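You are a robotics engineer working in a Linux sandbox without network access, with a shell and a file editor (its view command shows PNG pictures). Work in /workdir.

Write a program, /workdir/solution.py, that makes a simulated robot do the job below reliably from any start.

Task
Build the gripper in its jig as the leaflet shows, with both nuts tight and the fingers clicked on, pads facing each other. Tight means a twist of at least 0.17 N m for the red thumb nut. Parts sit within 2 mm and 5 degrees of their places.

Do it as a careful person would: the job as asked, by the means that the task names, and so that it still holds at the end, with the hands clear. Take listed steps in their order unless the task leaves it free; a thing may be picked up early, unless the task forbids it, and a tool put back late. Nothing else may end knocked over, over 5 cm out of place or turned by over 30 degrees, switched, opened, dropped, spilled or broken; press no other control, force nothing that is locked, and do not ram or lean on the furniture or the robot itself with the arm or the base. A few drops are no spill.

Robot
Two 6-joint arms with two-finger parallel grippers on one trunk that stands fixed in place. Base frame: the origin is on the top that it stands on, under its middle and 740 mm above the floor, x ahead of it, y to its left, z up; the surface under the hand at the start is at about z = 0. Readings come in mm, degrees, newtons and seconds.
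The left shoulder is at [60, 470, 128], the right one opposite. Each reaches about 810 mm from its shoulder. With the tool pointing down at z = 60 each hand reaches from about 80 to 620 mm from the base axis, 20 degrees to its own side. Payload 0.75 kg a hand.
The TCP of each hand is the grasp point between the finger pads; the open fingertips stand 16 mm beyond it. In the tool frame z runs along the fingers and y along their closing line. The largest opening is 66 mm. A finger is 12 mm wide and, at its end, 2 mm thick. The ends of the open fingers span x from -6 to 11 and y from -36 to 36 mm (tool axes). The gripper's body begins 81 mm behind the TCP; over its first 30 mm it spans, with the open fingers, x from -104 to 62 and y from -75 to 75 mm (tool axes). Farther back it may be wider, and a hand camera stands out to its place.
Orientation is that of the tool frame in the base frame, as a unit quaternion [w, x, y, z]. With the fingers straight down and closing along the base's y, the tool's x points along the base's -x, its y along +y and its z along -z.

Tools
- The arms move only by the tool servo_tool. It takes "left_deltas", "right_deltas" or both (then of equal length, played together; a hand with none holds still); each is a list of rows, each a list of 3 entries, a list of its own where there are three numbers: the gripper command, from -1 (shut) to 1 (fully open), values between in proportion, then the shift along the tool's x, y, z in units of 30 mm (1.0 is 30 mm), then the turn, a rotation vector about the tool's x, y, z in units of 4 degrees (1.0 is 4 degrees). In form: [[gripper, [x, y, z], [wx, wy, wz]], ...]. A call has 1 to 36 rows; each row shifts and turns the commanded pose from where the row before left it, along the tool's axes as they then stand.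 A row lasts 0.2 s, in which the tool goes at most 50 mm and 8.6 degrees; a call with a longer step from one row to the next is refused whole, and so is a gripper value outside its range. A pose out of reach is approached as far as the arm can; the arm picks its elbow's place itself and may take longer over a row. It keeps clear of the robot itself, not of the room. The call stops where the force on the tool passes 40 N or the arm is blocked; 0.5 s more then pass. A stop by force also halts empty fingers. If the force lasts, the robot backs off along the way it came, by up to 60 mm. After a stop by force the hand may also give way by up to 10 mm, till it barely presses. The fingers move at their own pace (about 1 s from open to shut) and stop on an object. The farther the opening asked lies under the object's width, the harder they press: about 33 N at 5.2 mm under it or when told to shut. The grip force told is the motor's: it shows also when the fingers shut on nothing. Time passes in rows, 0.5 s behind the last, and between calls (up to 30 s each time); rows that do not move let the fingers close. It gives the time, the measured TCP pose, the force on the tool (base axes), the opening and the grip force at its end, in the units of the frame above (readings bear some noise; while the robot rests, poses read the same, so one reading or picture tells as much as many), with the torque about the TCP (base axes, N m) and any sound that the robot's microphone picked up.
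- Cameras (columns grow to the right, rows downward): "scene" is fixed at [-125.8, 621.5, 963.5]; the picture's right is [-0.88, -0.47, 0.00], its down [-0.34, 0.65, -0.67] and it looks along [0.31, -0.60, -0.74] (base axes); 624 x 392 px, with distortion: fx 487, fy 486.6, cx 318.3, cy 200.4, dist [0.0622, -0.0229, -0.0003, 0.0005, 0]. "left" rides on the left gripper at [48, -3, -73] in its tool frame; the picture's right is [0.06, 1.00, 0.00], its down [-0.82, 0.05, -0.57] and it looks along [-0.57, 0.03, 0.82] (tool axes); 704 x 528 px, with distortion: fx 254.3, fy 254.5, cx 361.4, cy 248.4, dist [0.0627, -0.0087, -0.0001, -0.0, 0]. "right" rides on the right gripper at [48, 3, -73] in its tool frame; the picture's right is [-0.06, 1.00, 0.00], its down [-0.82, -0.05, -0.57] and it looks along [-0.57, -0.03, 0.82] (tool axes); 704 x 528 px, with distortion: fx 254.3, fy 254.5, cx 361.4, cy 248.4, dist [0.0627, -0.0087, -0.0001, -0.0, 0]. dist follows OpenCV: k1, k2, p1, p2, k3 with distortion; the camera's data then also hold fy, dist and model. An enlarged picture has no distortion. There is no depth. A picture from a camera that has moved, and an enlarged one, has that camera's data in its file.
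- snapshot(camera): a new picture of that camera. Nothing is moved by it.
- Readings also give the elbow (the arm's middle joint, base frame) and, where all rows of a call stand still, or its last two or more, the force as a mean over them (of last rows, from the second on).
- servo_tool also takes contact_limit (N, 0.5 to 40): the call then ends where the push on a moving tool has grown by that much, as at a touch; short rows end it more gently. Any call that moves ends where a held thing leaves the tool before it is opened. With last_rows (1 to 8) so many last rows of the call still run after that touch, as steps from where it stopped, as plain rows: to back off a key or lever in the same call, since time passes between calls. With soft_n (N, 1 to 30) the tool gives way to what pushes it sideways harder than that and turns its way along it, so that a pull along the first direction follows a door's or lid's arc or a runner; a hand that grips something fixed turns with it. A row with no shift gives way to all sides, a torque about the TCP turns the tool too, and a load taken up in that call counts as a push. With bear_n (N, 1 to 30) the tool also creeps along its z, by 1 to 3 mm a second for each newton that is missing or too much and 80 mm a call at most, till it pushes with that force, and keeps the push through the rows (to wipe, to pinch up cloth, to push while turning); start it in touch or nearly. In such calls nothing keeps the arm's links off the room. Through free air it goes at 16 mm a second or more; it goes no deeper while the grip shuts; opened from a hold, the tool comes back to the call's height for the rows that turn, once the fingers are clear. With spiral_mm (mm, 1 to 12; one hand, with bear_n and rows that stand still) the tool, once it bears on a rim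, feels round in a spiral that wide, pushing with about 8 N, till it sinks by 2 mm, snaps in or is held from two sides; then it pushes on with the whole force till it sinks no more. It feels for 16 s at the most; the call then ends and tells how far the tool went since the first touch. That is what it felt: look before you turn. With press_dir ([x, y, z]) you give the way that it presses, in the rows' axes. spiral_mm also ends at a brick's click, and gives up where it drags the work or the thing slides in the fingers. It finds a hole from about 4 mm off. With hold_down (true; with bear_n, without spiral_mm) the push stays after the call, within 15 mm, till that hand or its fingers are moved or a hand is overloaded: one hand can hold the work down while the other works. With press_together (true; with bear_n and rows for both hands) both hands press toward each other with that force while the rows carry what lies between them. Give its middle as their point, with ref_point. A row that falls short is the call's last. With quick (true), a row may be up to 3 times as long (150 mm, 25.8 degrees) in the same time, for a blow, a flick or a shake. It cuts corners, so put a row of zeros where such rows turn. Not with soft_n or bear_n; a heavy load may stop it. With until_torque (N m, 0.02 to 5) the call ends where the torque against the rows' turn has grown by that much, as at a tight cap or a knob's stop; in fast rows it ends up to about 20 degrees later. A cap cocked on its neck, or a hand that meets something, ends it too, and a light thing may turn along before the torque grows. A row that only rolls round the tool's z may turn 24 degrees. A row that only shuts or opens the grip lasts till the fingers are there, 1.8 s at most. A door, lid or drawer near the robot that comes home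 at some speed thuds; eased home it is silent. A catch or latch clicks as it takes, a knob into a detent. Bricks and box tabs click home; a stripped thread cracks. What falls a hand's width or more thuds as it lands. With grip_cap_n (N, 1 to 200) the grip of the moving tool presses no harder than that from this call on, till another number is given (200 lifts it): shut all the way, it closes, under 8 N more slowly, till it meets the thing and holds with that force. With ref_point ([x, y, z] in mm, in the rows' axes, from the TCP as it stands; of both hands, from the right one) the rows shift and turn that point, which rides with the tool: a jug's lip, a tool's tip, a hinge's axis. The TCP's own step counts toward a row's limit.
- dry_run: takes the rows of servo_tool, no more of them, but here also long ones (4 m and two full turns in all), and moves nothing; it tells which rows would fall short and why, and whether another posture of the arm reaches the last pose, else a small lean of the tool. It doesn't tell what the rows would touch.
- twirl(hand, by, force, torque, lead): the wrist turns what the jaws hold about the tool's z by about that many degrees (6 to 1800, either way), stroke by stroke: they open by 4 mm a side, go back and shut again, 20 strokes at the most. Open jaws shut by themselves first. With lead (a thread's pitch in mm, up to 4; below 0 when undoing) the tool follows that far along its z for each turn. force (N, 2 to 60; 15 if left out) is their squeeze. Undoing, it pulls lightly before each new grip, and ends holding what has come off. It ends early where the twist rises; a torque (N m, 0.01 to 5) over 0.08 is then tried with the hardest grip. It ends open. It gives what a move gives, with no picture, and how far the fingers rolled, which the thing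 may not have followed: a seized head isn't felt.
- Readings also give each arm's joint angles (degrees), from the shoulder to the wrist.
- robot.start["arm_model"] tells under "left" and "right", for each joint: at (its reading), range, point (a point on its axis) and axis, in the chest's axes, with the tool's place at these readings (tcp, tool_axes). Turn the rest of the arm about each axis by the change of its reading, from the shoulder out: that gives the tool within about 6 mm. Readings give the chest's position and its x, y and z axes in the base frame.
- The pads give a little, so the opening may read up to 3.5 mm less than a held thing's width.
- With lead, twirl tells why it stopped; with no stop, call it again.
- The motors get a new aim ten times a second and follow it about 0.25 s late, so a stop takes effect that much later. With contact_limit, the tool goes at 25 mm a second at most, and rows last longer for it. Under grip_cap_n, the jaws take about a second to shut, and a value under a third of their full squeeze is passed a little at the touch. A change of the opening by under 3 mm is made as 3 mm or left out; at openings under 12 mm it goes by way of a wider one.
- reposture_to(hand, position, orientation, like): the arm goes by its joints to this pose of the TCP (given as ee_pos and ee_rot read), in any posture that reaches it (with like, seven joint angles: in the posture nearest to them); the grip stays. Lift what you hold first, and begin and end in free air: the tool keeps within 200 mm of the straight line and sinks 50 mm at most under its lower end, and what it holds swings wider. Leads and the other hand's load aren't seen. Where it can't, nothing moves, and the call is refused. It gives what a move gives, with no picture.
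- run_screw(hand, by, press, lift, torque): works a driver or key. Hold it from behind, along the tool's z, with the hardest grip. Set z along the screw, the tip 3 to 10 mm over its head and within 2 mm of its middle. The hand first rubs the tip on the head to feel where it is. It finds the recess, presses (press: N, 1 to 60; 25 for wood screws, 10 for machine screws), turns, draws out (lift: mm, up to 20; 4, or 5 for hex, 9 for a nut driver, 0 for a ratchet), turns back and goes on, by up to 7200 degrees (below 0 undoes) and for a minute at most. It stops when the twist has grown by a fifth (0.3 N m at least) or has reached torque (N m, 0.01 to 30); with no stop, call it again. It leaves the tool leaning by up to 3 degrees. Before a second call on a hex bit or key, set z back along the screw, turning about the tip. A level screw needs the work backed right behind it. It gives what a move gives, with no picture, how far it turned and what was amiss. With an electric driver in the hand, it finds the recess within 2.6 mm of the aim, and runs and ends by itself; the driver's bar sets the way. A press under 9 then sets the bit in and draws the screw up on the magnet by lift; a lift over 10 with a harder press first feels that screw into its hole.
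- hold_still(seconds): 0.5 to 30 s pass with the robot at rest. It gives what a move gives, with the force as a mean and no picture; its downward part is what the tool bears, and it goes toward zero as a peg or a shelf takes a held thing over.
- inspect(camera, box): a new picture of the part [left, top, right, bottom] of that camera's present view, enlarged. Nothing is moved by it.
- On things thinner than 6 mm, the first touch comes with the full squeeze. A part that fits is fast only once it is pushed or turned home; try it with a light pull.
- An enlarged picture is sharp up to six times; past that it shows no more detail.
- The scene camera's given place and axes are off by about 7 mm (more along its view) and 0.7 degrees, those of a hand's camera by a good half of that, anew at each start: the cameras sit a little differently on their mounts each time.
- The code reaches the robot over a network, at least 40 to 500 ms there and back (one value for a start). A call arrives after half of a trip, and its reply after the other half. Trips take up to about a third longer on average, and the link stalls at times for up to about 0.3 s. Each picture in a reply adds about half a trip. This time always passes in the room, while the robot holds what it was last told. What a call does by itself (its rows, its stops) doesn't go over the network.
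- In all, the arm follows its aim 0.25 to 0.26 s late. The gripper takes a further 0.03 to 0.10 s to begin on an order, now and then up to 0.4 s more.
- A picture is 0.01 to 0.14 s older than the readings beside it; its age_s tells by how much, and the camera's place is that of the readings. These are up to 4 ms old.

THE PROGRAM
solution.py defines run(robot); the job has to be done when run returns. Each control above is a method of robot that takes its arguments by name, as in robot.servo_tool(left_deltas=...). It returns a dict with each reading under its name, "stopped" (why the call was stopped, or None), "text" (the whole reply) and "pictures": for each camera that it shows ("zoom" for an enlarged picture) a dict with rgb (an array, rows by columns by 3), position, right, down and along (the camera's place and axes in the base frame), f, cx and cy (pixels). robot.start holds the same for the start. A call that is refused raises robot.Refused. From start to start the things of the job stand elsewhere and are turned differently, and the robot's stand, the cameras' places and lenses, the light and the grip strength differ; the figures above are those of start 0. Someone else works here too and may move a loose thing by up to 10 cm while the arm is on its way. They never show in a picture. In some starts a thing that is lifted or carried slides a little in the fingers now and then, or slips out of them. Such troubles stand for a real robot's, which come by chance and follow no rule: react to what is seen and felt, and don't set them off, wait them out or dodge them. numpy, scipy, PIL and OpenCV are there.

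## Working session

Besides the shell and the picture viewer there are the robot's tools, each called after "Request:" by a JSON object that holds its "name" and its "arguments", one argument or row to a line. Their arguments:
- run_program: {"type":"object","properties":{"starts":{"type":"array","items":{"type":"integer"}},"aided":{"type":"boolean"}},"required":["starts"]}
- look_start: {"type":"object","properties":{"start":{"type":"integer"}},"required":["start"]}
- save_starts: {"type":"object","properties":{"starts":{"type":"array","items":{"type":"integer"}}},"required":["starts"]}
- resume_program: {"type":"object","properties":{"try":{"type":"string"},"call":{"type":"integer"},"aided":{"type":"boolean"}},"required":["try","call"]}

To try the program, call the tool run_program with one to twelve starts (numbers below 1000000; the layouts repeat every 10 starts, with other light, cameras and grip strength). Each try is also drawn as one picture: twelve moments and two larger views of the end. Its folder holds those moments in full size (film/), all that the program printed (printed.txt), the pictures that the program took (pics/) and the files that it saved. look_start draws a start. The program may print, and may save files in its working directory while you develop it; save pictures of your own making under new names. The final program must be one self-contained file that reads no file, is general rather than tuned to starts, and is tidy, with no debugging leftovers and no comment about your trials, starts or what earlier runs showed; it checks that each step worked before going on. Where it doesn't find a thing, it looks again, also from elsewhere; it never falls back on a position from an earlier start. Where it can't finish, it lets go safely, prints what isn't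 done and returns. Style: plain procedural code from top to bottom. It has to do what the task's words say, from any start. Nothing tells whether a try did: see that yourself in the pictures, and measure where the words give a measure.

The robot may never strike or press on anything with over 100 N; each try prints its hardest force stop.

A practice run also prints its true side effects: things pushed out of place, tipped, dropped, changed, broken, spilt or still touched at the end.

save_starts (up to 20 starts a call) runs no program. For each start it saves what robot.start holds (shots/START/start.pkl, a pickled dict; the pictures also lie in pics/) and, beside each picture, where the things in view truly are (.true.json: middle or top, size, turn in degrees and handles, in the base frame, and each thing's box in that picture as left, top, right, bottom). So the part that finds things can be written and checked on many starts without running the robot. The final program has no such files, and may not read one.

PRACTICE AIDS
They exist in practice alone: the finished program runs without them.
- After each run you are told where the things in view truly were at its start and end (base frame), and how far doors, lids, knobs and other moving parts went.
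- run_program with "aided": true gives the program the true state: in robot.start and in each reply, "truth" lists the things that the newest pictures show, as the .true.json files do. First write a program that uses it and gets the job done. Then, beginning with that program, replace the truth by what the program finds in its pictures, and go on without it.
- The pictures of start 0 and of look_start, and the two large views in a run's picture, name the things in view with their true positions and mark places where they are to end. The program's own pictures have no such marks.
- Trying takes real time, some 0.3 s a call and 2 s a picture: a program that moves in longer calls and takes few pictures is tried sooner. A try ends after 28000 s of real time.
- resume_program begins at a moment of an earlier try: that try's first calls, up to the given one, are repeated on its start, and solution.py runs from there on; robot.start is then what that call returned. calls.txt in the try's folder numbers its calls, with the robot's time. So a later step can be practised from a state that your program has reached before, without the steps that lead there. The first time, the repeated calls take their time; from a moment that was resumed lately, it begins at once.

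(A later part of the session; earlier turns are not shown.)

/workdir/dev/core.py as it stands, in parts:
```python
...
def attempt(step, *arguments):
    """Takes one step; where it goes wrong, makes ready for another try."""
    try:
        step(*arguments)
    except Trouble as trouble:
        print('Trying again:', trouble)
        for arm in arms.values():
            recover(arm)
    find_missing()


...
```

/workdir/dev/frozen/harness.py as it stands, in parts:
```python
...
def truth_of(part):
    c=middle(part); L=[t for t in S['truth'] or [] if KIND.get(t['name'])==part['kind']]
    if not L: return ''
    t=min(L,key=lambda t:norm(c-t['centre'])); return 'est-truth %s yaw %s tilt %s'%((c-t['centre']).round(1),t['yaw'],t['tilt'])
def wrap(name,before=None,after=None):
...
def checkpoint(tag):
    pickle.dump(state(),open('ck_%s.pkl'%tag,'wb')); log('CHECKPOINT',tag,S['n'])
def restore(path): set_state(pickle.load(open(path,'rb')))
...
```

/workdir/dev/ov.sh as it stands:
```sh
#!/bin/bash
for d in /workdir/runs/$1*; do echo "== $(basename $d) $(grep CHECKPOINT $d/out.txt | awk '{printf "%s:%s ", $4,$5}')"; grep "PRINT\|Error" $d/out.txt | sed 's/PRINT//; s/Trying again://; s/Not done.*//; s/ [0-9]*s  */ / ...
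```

Request:
{"name": "run_program", "arguments": {
  "starts": [40,41,42,44,45,47,48,49],
  "aided": true
}}

```text
start 40: the program ran to its end; ended at 1639 s after 733 calls; force stops 0; side effects: none; picture: runs/036_start40/film.png
truly, at the start (base frame, mm): mounting plate middle [264.0, 153.0, 36.0], turned 24.0 degrees; gripper motor middle [152.0, 218.0, 28.0], turned 4.0 degrees; gripper body middle [258.0, -181.0, 22.0], turned 180.0 degrees; brass pinion middle [104.0, -9.0, 10.0], turned -82.0 degrees; slotted cover middle [113.0, -267.0, 4.0], turned -120.0 degrees; toothed rack middle [6.0, -165.0, 16.0], turned 57.0 degrees; red thumb nut middle [313.0, -299.0, 7.0], turned -98.0 degrees; gripper finger middle [-7.0, -246.0, 6.0], turned 170.0 degrees; red thumb nut middle [238.0, -75.0, 7.0], turned -178.0 degrees; gripper finger middle [85.0, 80.0, 6.0], turned -131.0 degrees; yellow plug middle [166.0, 556.0, 7.0], turned -90.0 degrees
truly, at the end (base frame, mm): mounting plate middle [175.0, -50.0, 46.0], turned -90.0 degrees; gripper motor middle [175.0, -50.0, 47.0], turned 90.0 degrees; gripper body middle [175.0, -50.0, 45.0], turned -91.0 degrees; brass pinion middle [175.0, -50.0, 67.0], turned 86.0 degrees; slotted cover middle [175.0, -50.0, 71.0], turned -91.0 degrees; toothed rack middle [190.0, -52.0, 73.0], turned 90.0 degrees; toothed rack middle [159.0, -49.0, 73.0], turned -91.0 degrees; red thumb nut middle [175.0, 3.0, 82.0], turned -51.0 degrees; gripper finger middle [-7.0, -246.0, 6.0], turned 170.0 degrees; red thumb nut middle [478.0, 372.0, 11.0], turned -54.0 degrees; gripper finger middle [85.0, 80.0, 6.0], turned -131.0 degrees; yellow plug middle [166.0, 556.0, 7.0], turned -90.0 degrees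; gripper leaflet middle [468.0, -69.0, 133.0], turned -92.0 degrees

start 41: the program ran to its end; ended at 2159 s after 702 calls; force stops 0; side effects: none; picture: runs/036_start41/film.png
truly, at the start (base frame, mm): mounting plate middle [51.0, 165.0, 36.0], turned 151.0 degrees; gripper motor middle [0.0, -191.0, 28.0], turned -61.0 degrees; gripper body middle [292.0, -360.0, 22.0], turned -180.0 degrees; brass pinion middle [80.0, 43.0, 10.0], turned 143.0 degrees; slotted cover middle [120.0, -263.0, 4.0], turned 85.0 degrees; toothed rack middle [76.0, -48.0, 16.0], turned -20.0 degrees; toothed rack middle [54.0, 263.0, 16.0], turned 134.0 degrees; red thumb nut middle [271.0, 138.0, 7.0], turned -46.0 degrees; gripper finger middle [289.0, -187.0, 6.0], turned 169.0 degrees; red thumb nut middle [175.0, 86.0, 7.0], turned 144.0 degrees; gripper finger middle [49.0, -285.0, 6.0], turned 68.0 degrees; yellow plug middle [166.0, 555.0, 7.0], turned -90.0 degrees
truly, at the end (base frame, mm): mounting plate middle [175.0, -50.0, 46.0], turned -90.0 degrees; gripper motor middle [176.0, -52.0, 48.0], turned -83.0 degrees; gripper body middle [178.0, -76.0, 47.0], turned -173.0 degrees; brass pinion middle [483.0, 384.0, 10.0], turned 26.0 degrees; slotted cover middle [120.0, -263.0, 4.0], turned 85.0 degrees; toothed rack middle [75.0, -48.0, 16.0], turned -23.0 degrees; toothed rack middle [54.0, 263.0, 16.0], turned 134.0 degrees; red thumb nut middle [271.0, 138.0, 7.0], turned -46.0 degrees; gripper finger middle [499.0, -376.0, 6.0], turned -41.0 degrees; gripper finger middle [49.0, -285.0, 6.0], turned 68.0 degrees; yellow plug middle [166.0, 555.0, 7.0], turned -90.0 degrees; gripper leaflet middle [480.0, -43.0, 133.0],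 turned -90.0 degrees

start 42: the program ran to its end; ended at 1491 s after 575 calls; force stops 0; side effects: none; picture: runs/036_start42/film.png
truly, at the start (base frame, mm): mounting plate middle [223.0, -124.0, 36.0], turned 6.0 degrees; gripper motor middle [177.0, -364.0, 28.0], turned -107.0 degrees; gripper body middle [-3.0, 291.0, 22.0], turned -70.0 degrees; brass pinion middle [145.0, -221.0, 10.0], turned 128.0 degrees; slotted cover middle [200.0, 308.0, 4.0], turned -57.0 degrees; toothed rack middle [154.0, -36.0, 16.0], turned -64.0 degrees; toothed rack middle [182.0, -287.0, 16.0], turned -15.0 degrees; red thumb nut middle [218.0, 142.0, 7.0], turned 30.0 degrees; gripper finger middle [127.0, 112.0, 6.0], turned -150.0 degrees; red thumb nut middle [157.0, 209.0, 7.0], turned -105.0 degrees; gripper finger middle [265.0, -33.0, 6.0], turned 124.0 degrees
truly, at the end (base frame, mm): mounting plate middle [75.0, 0.0, 46.0], turned -90.0 degrees; gripper motor middle [75.0, -1.0, 47.0], turned 0.0 degrees; gripper body middle [75.0, -1.0, 45.0], turned -90.0 degrees; brass pinion middle [61.0, 2.0, 73.0], turned 114.0 degrees; slotted cover middle [200.0, 308.0, 4.0], turned -57.0 degrees; toothed rack middle [205.0, -167.0, 16.0], turned -1.0 degrees; toothed rack middle [182.0, -287.0, 16.0], turned -15.0 degrees; red thumb nut middle [218.0, 142.0, 7.0], turned 30.0 degrees; gripper finger middle [28.0, 212.0, 6.0], turned 59.0 degrees; red thumb nut middle [157.0, 209.0, 7.0], turned -105.0 degrees; gripper finger middle [265.0, -33.0, 6.0], turned 124.0 degrees

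start 44: the program ran to its end; ended at 1329 s after 685 calls; force stops 0; side effects: none; picture: runs/036_start44/film.png
truly, at the start (base frame, mm): mounting plate middle [211.0, 126.0, 36.0], turned -112.0 degrees; gripper motor middle [-8.0, 255.0, 28.0], turned -170.0 degrees; gripper body middle [203.0, -215.0, 22.0], turned -101.0 degrees; brass pinion middle [86.0, -30.0, 10.0], turned 110.0 degrees; slotted cover middle [189.0, -409.0, 4.0], turned -91.0 degrees; toothed rack middle [57.0, 79.0, 16.0], turned 178.0 degrees; toothed rack middle [181.0, 275.0, 16.0], turned 174.0 degrees; red thumb nut middle [104.0, 230.0, 7.0], turned -47.0 degrees; gripper finger middle [287.0, -49.0, 6.0], turned -110.0 degrees; red thumb nut middle [121.0, -204.0, 7.0], turned -27.0 degrees; gripper finger middle [65.0, -289.0, 6.0], turned 36.0 degrees; gripper leaflet middle [473.0, -150.0, 133.0], turned -94.0 degrees
truly, at the end (base frame, mm): mounting plate middle [175.0, -50.0, 46.0], turned -90.0 degrees; gripper body middle [175.0, -51.0, 45.0], turned -90.0 degrees; brass pinion middle [175.0, -50.0, 67.0], turned -179.0 degrees; slotted cover middle [218.0, -12.0, 20.0], turned 91.0 degrees; toothed rack middle [160.0, -50.0, 73.0], turned -90.0 degrees; toothed rack middle [191.0, -51.0, 73.0], turned 90.0 degrees; red thumb nut middle [104.0, 230.0, 7.0], turned -47.0 degrees; gripper finger middle [238.0, -288.0, 6.0], turned -146.0 degrees; red thumb nut middle [88.0, -197.0, 7.0], turned -166.0 degrees; gripper finger middle [65.0, -289.0, 6.0], turned 36.0 degrees; yellow plug middle [166.0, 556.0, 7.0], turned -90.0 degrees; gripper leaflet middle [473.0, -150.0, 133.0], turned -94.0 degrees

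start 45: the program ran to its end; ended at 1301 s after 727 calls; force stops 0; side effects: none; picture: runs/036_start45/film.png
truly, at the start (base frame, mm): mounting plate middle [20.0, -154.0, 36.0], turned 26.0 degrees; gripper motor middle [172.0, -80.0, 28.0], turned 7.0 degrees; gripper body middle [160.0, 97.0, 22.0], turned -77.0 degrees; brass pinion middle [266.0, -214.0, 10.0], turned -84.0 degrees; slotted cover middle [11.0, 205.0, 4.0], turned -123.0 degrees; toothed rack middle [218.0, -146.0, 16.0], turned 156.0 degrees; red thumb nut middle [145.0, -136.0, 7.0], turned -176.0 degrees; gripper finger middle [261.0, 275.0, 6.0], turned -164.0 degrees; red thumb nut middle [265.0, 162.0, 7.0], turned -179.0 degrees; gripper finger middle [241.0, -3.0, 6.0], turned -109.0 degrees
truly, at the end (base frame, mm): mounting plate middle [75.0, 0.0, 46.0], turned -90.0 degrees; gripper body middle [75.0, 0.0, 45.0], turned -90.0 degrees; slotted cover middle [75.0, 0.0, 71.0], turned -90.0 degrees; toothed rack middle [59.0, 2.0, 73.0], turned -90.0 degrees; toothed rack middle [90.0, -3.0, 73.0], turned 89.0 degrees; red thumb nut middle [132.0, -170.0, 7.0], turned 135.0 degrees; gripper finger middle [261.0, 275.0, 6.0], turned -164.0 degrees; red thumb nut middle [75.0, 53.0, 82.0], turned 147.0 degrees; gripper finger middle [241.0, -3.0, 6.0], turned -109.0 degrees; yellow plug middle [84.0, -606.0, 7.0], turned 90.0 degrees

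start 47: the program ran to its end; ended at 1397 s after 633 calls; force stops 0; side effects: gr body is still touched; picture: runs/036_start47/film.png
truly, at the start (base frame, mm): mounting plate middle [119.0, -169.0, 36.0], turned -37.0 degrees; gripper motor middle [205.0, -328.0, 28.0], turned -102.0 degrees; gripper body middle [8.0, 296.0, 22.0], turned 123.0 degrees; brass pinion middle [273.0, -102.0, 10.0], turned 156.0 degrees; slotted cover middle [206.0, 296.0, 4.0], turned 16.0 degrees; toothed rack middle [-5.0, -88.0, 16.0], turned 141.0 degrees; toothed rack middle [74.0, -292.0, 16.0], turned -73.0 degrees; red thumb nut middle [155.0, 59.0, 7.0], turned 36.0 degrees; gripper finger middle [253.0, 13.0, 6.0], turned -33.0 degrees; red thumb nut middle [289.0, -262.0, 7.0], turned -37.0 degrees; gripper finger middle [23.0, 193.0, 6.0], turned 179.0 degrees
truly, at the end (base frame, mm): mounting plate middle [75.0, 0.0, 46.0], turned -90.0 degrees; gripper motor middle [76.0, 0.0, 47.0], turned 180.0 degrees; gripper body middle [80.0, 16.0, 72.0], turned -33.0 degrees; brass pinion middle [273.0, -102.0, 10.0], turned 156.0 degrees; slotted cover middle [206.0, 296.0, 4.0], turned 16.0 degrees; toothed rack middle [-5.0, -88.0, 16.0], turned 141.0 degrees; toothed rack middle [74.0, -292.0, 16.0], turned -73.0 degrees; red thumb nut middle [155.0, 59.0, 7.0], turned 36.0 degrees; gripper finger middle [253.0, 13.0, 6.0], turned -33.0 degrees; red thumb nut middle [289.0, -262.0, 7.0], turned -37.0 degrees; gripper finger middle [23.0, 193.0, 6.0], turned 179.0 degrees

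start 48: the program ran to its end; ended at 2807 s after 1189 calls; force stops 0; side effects: none; picture: runs/036_start48/film.png
truly, at the start (base frame, mm): mounting plate middle [192.0, 129.0, 36.0], turned -76.0 degrees; gripper motor middle [297.0, 107.0, 28.0], turned 161.0 degrees; gripper body middle [17.0, 253.0, 22.0], turned 75.0 degrees; brass pinion middle [150.0, -44.0, 10.0], turned -8.0 degrees; slotted cover middle [197.0, 286.0, 4.0], turned -76.0 degrees; toothed rack middle [250.0, -260.0, 16.0], turned -46.0 degrees; toothed rack middle [264.0, -165.0, 16.0], turned 91.0 degrees; red thumb nut middle [272.0, 342.0, 7.0], turned -41.0 degrees; gripper finger middle [254.0, -94.0, 6.0], turned -31.0 degrees; red thumb nut middle [127.0, -112.0, 7.0], turned -70.0 degrees; gripper finger middle [281.0, 11.0, 6.0], turned -99.0 degrees
truly, at the end (base frame, mm): mounting plate middle [75.0, 0.0, 46.0], turned 90.0 degrees; gripper motor middle [75.0, 0.0, 47.0], turned 90.0 degrees; gripper body middle [75.0, 1.0, 45.0], turned -90.0 degrees; brass pinion middle [75.0, 1.0, 67.0], turned 121.0 degrees; slotted cover middle [75.0, 0.0, 71.0], turned -90.0 degrees; toothed rack middle [60.0, 1.0, 73.0], turned -90.0 degrees; red thumb nut middle [75.0, -53.0, 82.0], turned 150.0 degrees; gripper finger middle [254.0, -94.0, 6.0], turned -31.0 degrees; red thumb nut middle [75.0, 53.0, 82.0], turned -28.0 degrees; gripper finger middle [-4.0, 84.0, 9.0], turned 80.0 degrees; yellow plug middle [84.0, -606.0, 7.0], turned 90.0 degrees

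start 49: the program ran to its end; ended at 1158 s after 625 calls; force stops 0; side effects: none; picture: runs/036_start49/film.png
truly, at the start (base frame, mm): mounting plate middle [328.0, 261.0, 36.0], turned -168.0 degrees; gripper motor middle [100.0, 253.0, 28.0], turned 11.0 degrees; gripper body middle [203.0, -349.0, 22.0], turned -105.0 degrees; brass pinion middle [174.0, -178.0, 10.0], turned -119.0 degrees; slotted cover middle [69.0, -173.0, 4.0], turned 30.0 degrees; toothed rack middle [92.0, 9.0, 16.0], turned 19.0 degrees; toothed rack middle [267.0, 173.0, 16.0], turned -93.0 degrees; red thumb nut middle [246.0, -208.0, 7.0], turned -73.0 degrees; gripper finger middle [99.0, 139.0, 6.0], turned 52.0 degrees; red thumb nut middle [86.0, -330.0, 7.0], turned 113.0 degrees; gripper finger middle [313.0, -101.0, 6.0], turned -173.0 degrees; gripper leaflet middle [491.0, -69.0, 133.0], turned -82.0 degrees
truly, at the end (base frame, mm): mounting plate middle [175.0, -50.0, 46.0], turned 90.0 degrees; gripper body middle [176.0, -50.0, 45.0], turned -90.0 degrees; brass pinion middle [176.0, -51.0, 67.0], turned -120.0 degrees; slotted cover middle [230.0, 6.0, 24.0], turned -84.0 degrees; toothed rack middle [191.0, -52.0, 73.0], turned 90.0 degrees; toothed rack middle [160.0, -50.0, 73.0], turned -90.0 degrees; red thumb nut middle [246.0, -208.0, 7.0], turned -73.0 degrees; gripper finger middle [99.0, 139.0, 6.0], turned 52.0 degrees; red thumb nut middle [86.0, -330.0, 7.0], turned 113.0 degrees; gripper finger middle [38.0, -213.0, 6.0], turned 156.0 degrees; gripper leaflet middle [491.0, -69.0, 133.0], turned -82.0 degrees
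```

```bash
cd /workdir; for d in runs/036*; do echo "== $d"; grep "SABOTAGE over\|PRINT\|seek.* ->\|CHECKPOINT\|Error" $d/out.txt | awk '/CHECKPOINT survey/{s=1} s||/SABOTAGE/' | sed "s/np.str_//g; s/PRINT//; s/Trying again: //; s/Not done.*//; s/ [0-9]*s  */ /; s/est-truth//; s/CHECKPOINT/OK/; s/\.0\b//g; s/cpu.*//; s/[(')]//g; s/, /,/g; s/  */ /g" | cut -c1-95 | awk '{k=$0; sub(/^[0-9]+ +/,"",k); if (k==p) printf "+"; else printf "%s%s", (NR>1?" | ":""), $0; p=k} END{print ""}'; done
```

```text
== runs/036_start40
0 SABOTAGE over [pinion,nut,plate,motor] bench [motor,nut,rack] | 70 OK survey 70 | 94 SABOTAGE | 104 seek -> none  | 110 seek_askew -> plate [189,-45,52] 0.91 lean 0 [0.7 0.6 0.5] yaw -83 tilt 0  | 138 OK plate0 138 | 155 SABOTAGE | 160 seek -> motor [155,219,27] 0.82 lean 0 [ 3. 0.6 -0.6] yaw 4 tilt 0  | 180 SABOTAGE | 190 seek -> none  | 199 seek_askew -> motor [188,-52,51] 0.85 lean 9 [ 0.6 0.9 -0.5] yaw 31 tilt 0  | 232 OK motor0 232 | 276 OK body0 276 | 297 SABOTAGE | 305 seek -> none  | 311 seek_askew -> pinion [170,-30,77] 0.75 lean 1 [ 1.1 0.9 -1.4] yaw -33 tilt 0  | 329 the arm was stopped: stopped in row 6 right hand: the held thing left the tool; the command | 338 seek -> none  | 344 seek_askew -> pinion [169,-26,76] 0.75 lean 0 [ 1.5 1.1 -2. ] yaw -47 tilt 0  | 375 OK pinion0 375 | 395 SABOTAGE | 400 seek -> rack [5,-164,16] 0.76 lean 0 [-0.1 0.9 -0. ] yaw 60 tilt 0  | 440 OK rack0 440 | 491 OK rack1 491 | 505 the arm was stopped: stopped in row 4 right hand: the held thing left the tool; the command | 511 seek -> cover [113,-265,4] 0.90 lean 0 [-0.2 0.7 -0.4] yaw -119 tilt 0  | 548 OK cover0 548 | 565 SABOTAGE | 570 seek -> nut [239,-73,7] 0.77 lean 0 [ 1.5 0.3 -0. ] yaw -177 tilt 0  | 590 SABOTAGE | 597 seek -> nut [230,16,7] 0.83 lean 180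 [ 1.5 1. -0. ] yaw -105 tilt 180  | 626 seek -> nut [482,369,11] 0.78 lean 90 [ 4. -3. -0.1] yaw -54 tilt 90  | 727 OK nut0 727 | 727 Stopped,because test over. 
== runs/036_start41
0 SABOTAGE over [plate,body,finger,cover] bench [rack,nut,pinion] | 80 OK survey 80 | 110 SABOTAGE | 117 seek -> rack [75,-46,16] 0.76 lean 0 [-0.4 1.9 0. ] yaw -23 tilt 0  | 145 SABOTAGE | 161 seek -> none  | 169 seek_askew -> plate [182,-47,55] 0.63 lean 3 [-0.7 1.5 3.9] yaw -115 tilt 0  | 187 the arm was stopped: stopped in row 7 right hand: the held thing left the tool; the command | 196 seek -> none  | 202 seek_askew -> plate [177,-39,51] 0.77 lean 5 [2.4 0.8 0. ] yaw -101 tilt 0  | 239 OK plate0 239 | 281 OK motor0 281 | 303 SABOTAGE | 311 seek -> none  | 323 seek_askew -> none  | 419 seek -> none  | 425 seek_askew -> body [167,-68,65] 0.93 lean 36 [ 0.1 1.2 -0.1] yaw -166 tilt 36  | 433 the body has shifted | 455 the jaws missed the body | 461 the body is not where it was | 481 seek -> none  | 487 seek_askew -> body [177,-75,46] 0.96 lean 90 [-0.9 1.1 -0.7] yaw -173 tilt 90  | 514 SABOTAGE | 522 seek -> pinion [80,47,9] 0.80 lean 0 [-0.1 1.6 -0.9] yaw 143 tilt 0  | 583 SABOTAGE | 588 seek -> nut [160,60,7] 0.79 lean 180 [ 0.2 1.5 -0. ] yaw 150 tilt 180  | 658 no way to move the body++++++ | 696 Stopped,because the body could not be fitted. 
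== runs/036_start42
0 SABOTAGE over [pinion,motor,nut,finger] bench [finger,rack,pinion] | 69 OK survey 69 | 112 OK plate0 112 | 134 SABOTAGE | 147 seek -> none  | 153 seek_askew -> motor [103,11,39] 0.80 lean 89 [ 1.9 1.2 -2.1] yaw -86 tilt 90  | 194 OK motor0 194 | 200 the body is not where it was | 205 seek -> body [-78,316,21] 0.93 lean 180 [ 1.5 0.8 -0.5] yaw -66 tilt 0  | 268 the body is not where it was | 273 seek -> body [-45,159,21] 0.99 lean 180 [ 1.4 -0.5 -47.7] yaw 0 tilt 179  | 307 no clear way for the hand+ | 381 OK body0 381 | 402 SABOTAGE | 410 seek -> pinion [153,-217,9] 0.84 lean 0 [ 2.7 2.5 -0.6] yaw 128 tilt 0  | 429 SABOTAGE | 441 seek -> none  | 447 seek_askew -> pinion [62,5,73] 0.74 lean 72 [ 1.2 2.7 -0.3] yaw 114 tilt 71  | 466 SABOTAGE | 475 seek -> rack [156,-31,16] 0.86 lean 0 [1.5 1.9 0.2] yaw -66 tilt 0  | 522 SABOTAGE | 527 seek -> finger [133,111,6] 0.75 lean 103 [ 2.1 2.6 -0.1] yaw -151 tilt 103  | 549 no way to move the pinion+++++++++ | 569 Stopped,because the pinion could not be fitted. 
== runs/036_start44
0 SABOTAGE over [body,motor,plate,cover] bench [body,nut,finger] | 87 OK survey 87 | 106 SABOTAGE | 116 seek -> none  | 122 seek_askew -> plate [142,-71,50] 0.89 lean 3 [-2. -1.3 0.4] yaw -67 tilt 3  | 156 OK plate0 156 | 178 SABOTAGE | 195 seek -> none  | 203 seek_askew -> motor [158,-20,50] 0.82 lean 10 [-2.7 -2.1 -0.9] yaw -163 tilt 0  | 206 the motor is not where it was | 220 seek -> none  | 228 seek_askew -> motor [158,-20,50] 0.84 lean 8 [-2.6 -2.3 -0.8] yaw -163 tilt 0  | 258 OK motor0 258 | 279 SABOTAGE | 284 seek -> body [253,-226,24] 0.85 lean 90 [-2.7 -2.6 -0.5] yaw -98 tilt 90  | 287 the body is not where it was | 292 seek -> body [313,-243,23] 0.85 lean 90 [-3.3 -2.7 -0.7] yaw -89 tilt 90  | 319 no clear way for the hand++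 | 365 OK body0 365 | 404 OK pinion0 404 | 439 OK rack0 439 | 500 OK rack1 500 | 552 SABOTAGE | 574 seek -> none  | 582 seek_askew -> cover [217,-18,27] 0.67 lean 134 [-1.2 -6. 6.7] yaw 91 tilt 48  | 597 SABOTAGE | 602 seek -> finger [282,-55,6] 0.82 lean 103 [-2.8 -2.9 -0. ] yaw -115 tilt 103  | 650 SABOTAGE | 655 seek -> nut [86,-199,7] 0.86 lean 180 [-2.4 -2.1 -0.1] yaw -166 tilt 180  | 655 no way to move the cover+++++++++++ | 679 Stopped,because the cover could not be fitted. 
== runs/036_start45
0 SABOTAGE over [motor,plate,pinion,cover] bench [rack,motor,nut] | 75 OK survey 75 | 107 SABOTAGE | 115 seek -> none  | 121 seek_askew -> plate [105,1,47] 0.88 lean 0 [3.7 0.5 0.9] yaw -43 tilt 0  | 161 OK plate0 161 | 185 SABOTAGE | 190 seek -> motor [178,-79,27] 0.87 lean 0 [ 3.6 0.5 -0.5] yaw 8 tilt 0  | 211 SABOTAGE | 220 seek -> none  | 226 seek_askew -> motor [109,15,41] 0.77 lean 90 [ 3. 1.8 -0.3] yaw -79 tilt 90  | 261 OK motor0 261 | 312 OK body0 312 | 336 SABOTAGE | 343 seek -> pinion [170,18,10] 0.76 lean 0 [ 3.6 1.7 -0.1] yaw 90 tilt 0  | 381 OK pinion0 381 | 401 SABOTAGE | 409 seek -> rack [225,-143,16] 0.86 lean 0 [4.5 1.5 0.3] yaw 162 tilt 0  | 451 OK rack0 451 | 506 OK rack1 506 | 512 the cover is not where it was | 520 seek -> cover [74,254,3] 0.68 lean 0 [ 1.6 0.8 -0.6] yaw -124 tilt 0  | 551 OK cover0 551 | 575 SABOTAGE | 580 seek -> nut [137,-169,7] 0.89 lean 180 [ 5.1 0.9 -0. ] yaw 135 tilt 180  | 721 OK nut0 721 | 721 Stopped,because test over. 
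== runs/036_start47
0 SABOTAGE over [body,cover,motor,plate] bench [nut,rack,motor] | 72 OK survey 72 | 92 SABOTAGE | 100 seek -> none  | 106 seek_askew -> plate [77,-16,49] 0.91 lean 3 [-1.5 -0.9 0.4] yaw -116 tilt 3  | 144 OK plate0 144 | 164 SABOTAGE | 169 seek -> motor [200,-328,28] 0.84 lean 0 [-2.4 -1.8 -0.5] yaw -97 tilt 0  | 188 SABOTAGE | 199 seek -> none  | 205 seek_askew -> motor [81,-2,50] 0.81 lean 0 [-0.6 -1.2 -0.6] yaw -174 tilt 0  | 246 OK motor0 246 | 272 SABOTAGE | 281 seek -> none  | 287 seek_askew -> body [79,16,69] 0.63 lean 80 [ 0.2 -0.3 -2.8] yaw -34 tilt 11  | 304 the jaws missed the body+++++++ | 493 the arm fell short | 497 While freeing the hand: the arm fell short | 520 the jaws missed the body+++++ | 627 Stopped,because the body could not be fitted. 
== runs/036_start48
0 SABOTAGE over [finger,pinion,body,plate] bench [rack,body,nut] | 155 OK survey 155 | 191 SABOTAGE | 205 seek -> none  | 211 seek_askew -> plate [89,25,51] 0.89 lean 4 [-3.3 -0.4 0.8] yaw 106 tilt 3  | 249 OK plate0 249 | 285 OK motor0 285 | 305 SABOTAGE | 310 seek -> body [17,252,22] 0.94 lean 180 [-2.6 0. 0.1] yaw 76 tilt 0  | 375 the body is not where it was | 380 seek -> body [204,121,22] 0.98 lean 180 [-3. -0.2 0.2] yaw -150 tilt 180  | 478 OK body0 478 | 506 SABOTAGE | 517 seek -> none  | 523 seek_askew -> pinion [81,18,65] 0.67 lean 171 [ -2. -0.8 -12.8] yaw 91 tilt 0  | 560 seek -> pinion [57,-221,14] 0.80 lean 90 [-1.9 -1.2 -0.4] yaw 97 tilt 90  | 563 the pinion is not where it was | 568 seek -> pinion [57,-221,14] 0.83 lean 90 [-1.9 -1.1 -0.4] yaw 97 tilt 90  | 571 the pinion is not where it was | 576 seek -> pinion [57,-221,14] 0.80 lean 90 [-1.9 -1.1 -0.4] yaw 97 tilt 90  | 579 the pinion is not where it was | 584 seek -> pinion [57,-221,14] 0.83 lean 90 [-2.1 -0.9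 -0.4] yaw 97 tilt 90  | 611 seek -> pinion [67,-221,10] 0.75 lean 0 [-1.2 -1. -0.1] yaw 143 tilt 0  | 647 OK pinion0 647 | 664 SABOTAGE | 669 seek -> rack [262,-166,16] 0.76 lean 0 [-2.3 0.8 0. ] yaw 91 tilt 0  | 713 OK rack0 713 | 774 OK rack1 774 | 820 OK cover0 820 | 844 SABOTAGE | 849 seek -> nut [125,-112,7] 0.84 lean 0 [-2.3 -0.4 -0. ] yaw -80 tilt 0  | 967 OK nut0 967 | 1076 OK nut1 1076 | 1147 SABOTAGE | 1157 seek -> finger [-7,84,9] 0.92 lean 89 [-2.6 -0.2 -0.2] yaw 80 tilt 88  | 1157 no way to move the finger++++++++++++ | 1183 Stopped,because the finger could not be fitted. 
== runs/036_start49
0 SABOTAGE over [pinion,plate,cover,body] bench [nut,pinion,motor] | 76 OK survey 76 | 130 SABOTAGE | 146 seek -> none  | 154 seek_askew -> plate [172,-26,50] 0.86 lean 3 [-0.1 -0.2 1. ] yaw 58 tilt 3  | 182 OK plate0 182 | 205 SABOTAGE | 210 seek -> motor [97,253,28] 0.82 lean 0 [-2.8 -0.8 -0.4] yaw 11 tilt 0  | 248 OK motor0 248 | 268 SABOTAGE | 276 seek -> body [89,-36,25] 0.77 lean 90 [14.7 27.4 0.6] yaw -119 tilt 90  | 312 no clear way for the hand | 357 OK body0 357 | 376 SABOTAGE | 381 seek -> pinion [174,-177,10] 0.76 lean 0 [ 0.8 0.2 -0.1] yaw -119 tilt 0  | 402 SABOTAGE | 410 seek -> none  | 416 seek_askew -> pinion [184,-45,74] 0.76 lean 50 [ 0.3 0.1 -0.7] yaw 12 tilt 49  | 446 OK pinion0 446 | 482 OK rack0 482 | 537 OK rack1 537 | 559 SABOTAGE | 564 seek -> cover [229,7,24] 0.90 lean 90 [-0.9 0.5 -0.3] yaw -84 tilt 90  | 591 no way to move the cover+++++++++++++ | 619 Stopped,because the cover could not be fitted. 
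```

```bash
cd /workdir; cat solution.py; ls dev dev/src; wc -l dev/src/*.py; cat dev/freeze.sh; ls runs | tail -12
```

```text
import sys
sys.path.insert(0,'/workdir/dev/frozen')
from harness import sabotaged as run
dev:
__pycache__
big.pkl
build.py
c1.py
c2.py
c3.py
c4.py
c5.py
c6.py
c7.py
cal0.pkl
cal1.pkl
cal2.pkl
cal3.pkl
cal4.pkl
cal5.pkl
cal7.pkl
cal8.pkl
cal9.pkl
core.py
dv.py
e1.py
e10.py
e11.py
e12.py
e13.py
e2.py
e3.py
e4.py
e5.py
e6.py
e7.py
e8.py
e9.py
ed.py
freeze.sh
frozen
harness.py
hunt.py
jig0.pkl
jig1.pkl
jig2.pkl
jig3.pkl
jig4.pkl
jig5.pkl
jig7.pkl
jig8.pkl
jig9.pkl
o.sh
o1
o2
ov.sh
pfit.py
qstat.py
rand.py
rand1.txt
rehearse.py
seg.sh
shapes.py
sheet.py
show.py
smalla.pkl
smallb.pkl
src
src_ctx6
stub_full.py
t1.py
t10.py
t11.py
t12.py
t13.py
t14.py
t15.py
t16.py
t17.py
t18.py
t19.py
t2.py
t20.py
t21.py
t22.py
t3.py
t30.py
t31.py
t32.py
t33.py
t34.py
t35.py
t4.py
t5.py
t6.py
t7.py
t8.py
t9.py
tile.py
vis.py
xlib.py
z.py

dev/src:
a_frames.py
b_shapes.py
c_vision.py
d_arm.py
e_look.py
f_find.py
g_move.py
h_plan.py
i_survey.py
j_handle.py
j_nuts.py
j_ofingers.py
k_run.py
   83 dev/src/a_frames.py
  163 dev/src/b_shapes.py
  145 dev/src/c_vision.py
   97 dev/src/d_arm.py
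   80 dev/src/e_look.py
  217 dev/src/f_find.py
  219 dev/src/g_move.py
  188 dev/src/h_plan.py
  163 dev/src/i_survey.py
  322 dev/src/j_handle.py
   86 dev/src/j_nuts.py
   48 dev/src/j_ofingers.py
  188 dev/src/k_run.py
 1999 total
#!/bin/bash
cd /workdir/dev; python build.py; mkdir -p frozen; cp core.py harness.py dv.py frozen/
printf "import sys\nsys.path.insert(0,'/workdir/dev/frozen')\nfrom harness import full as run\n" > /workdir/solution.py
035_start31
035_start33
035_start34
035_start36
036_start40
036_start41
036_start42
036_start44
036_start45
036_start47
036_start48
036_start49
```

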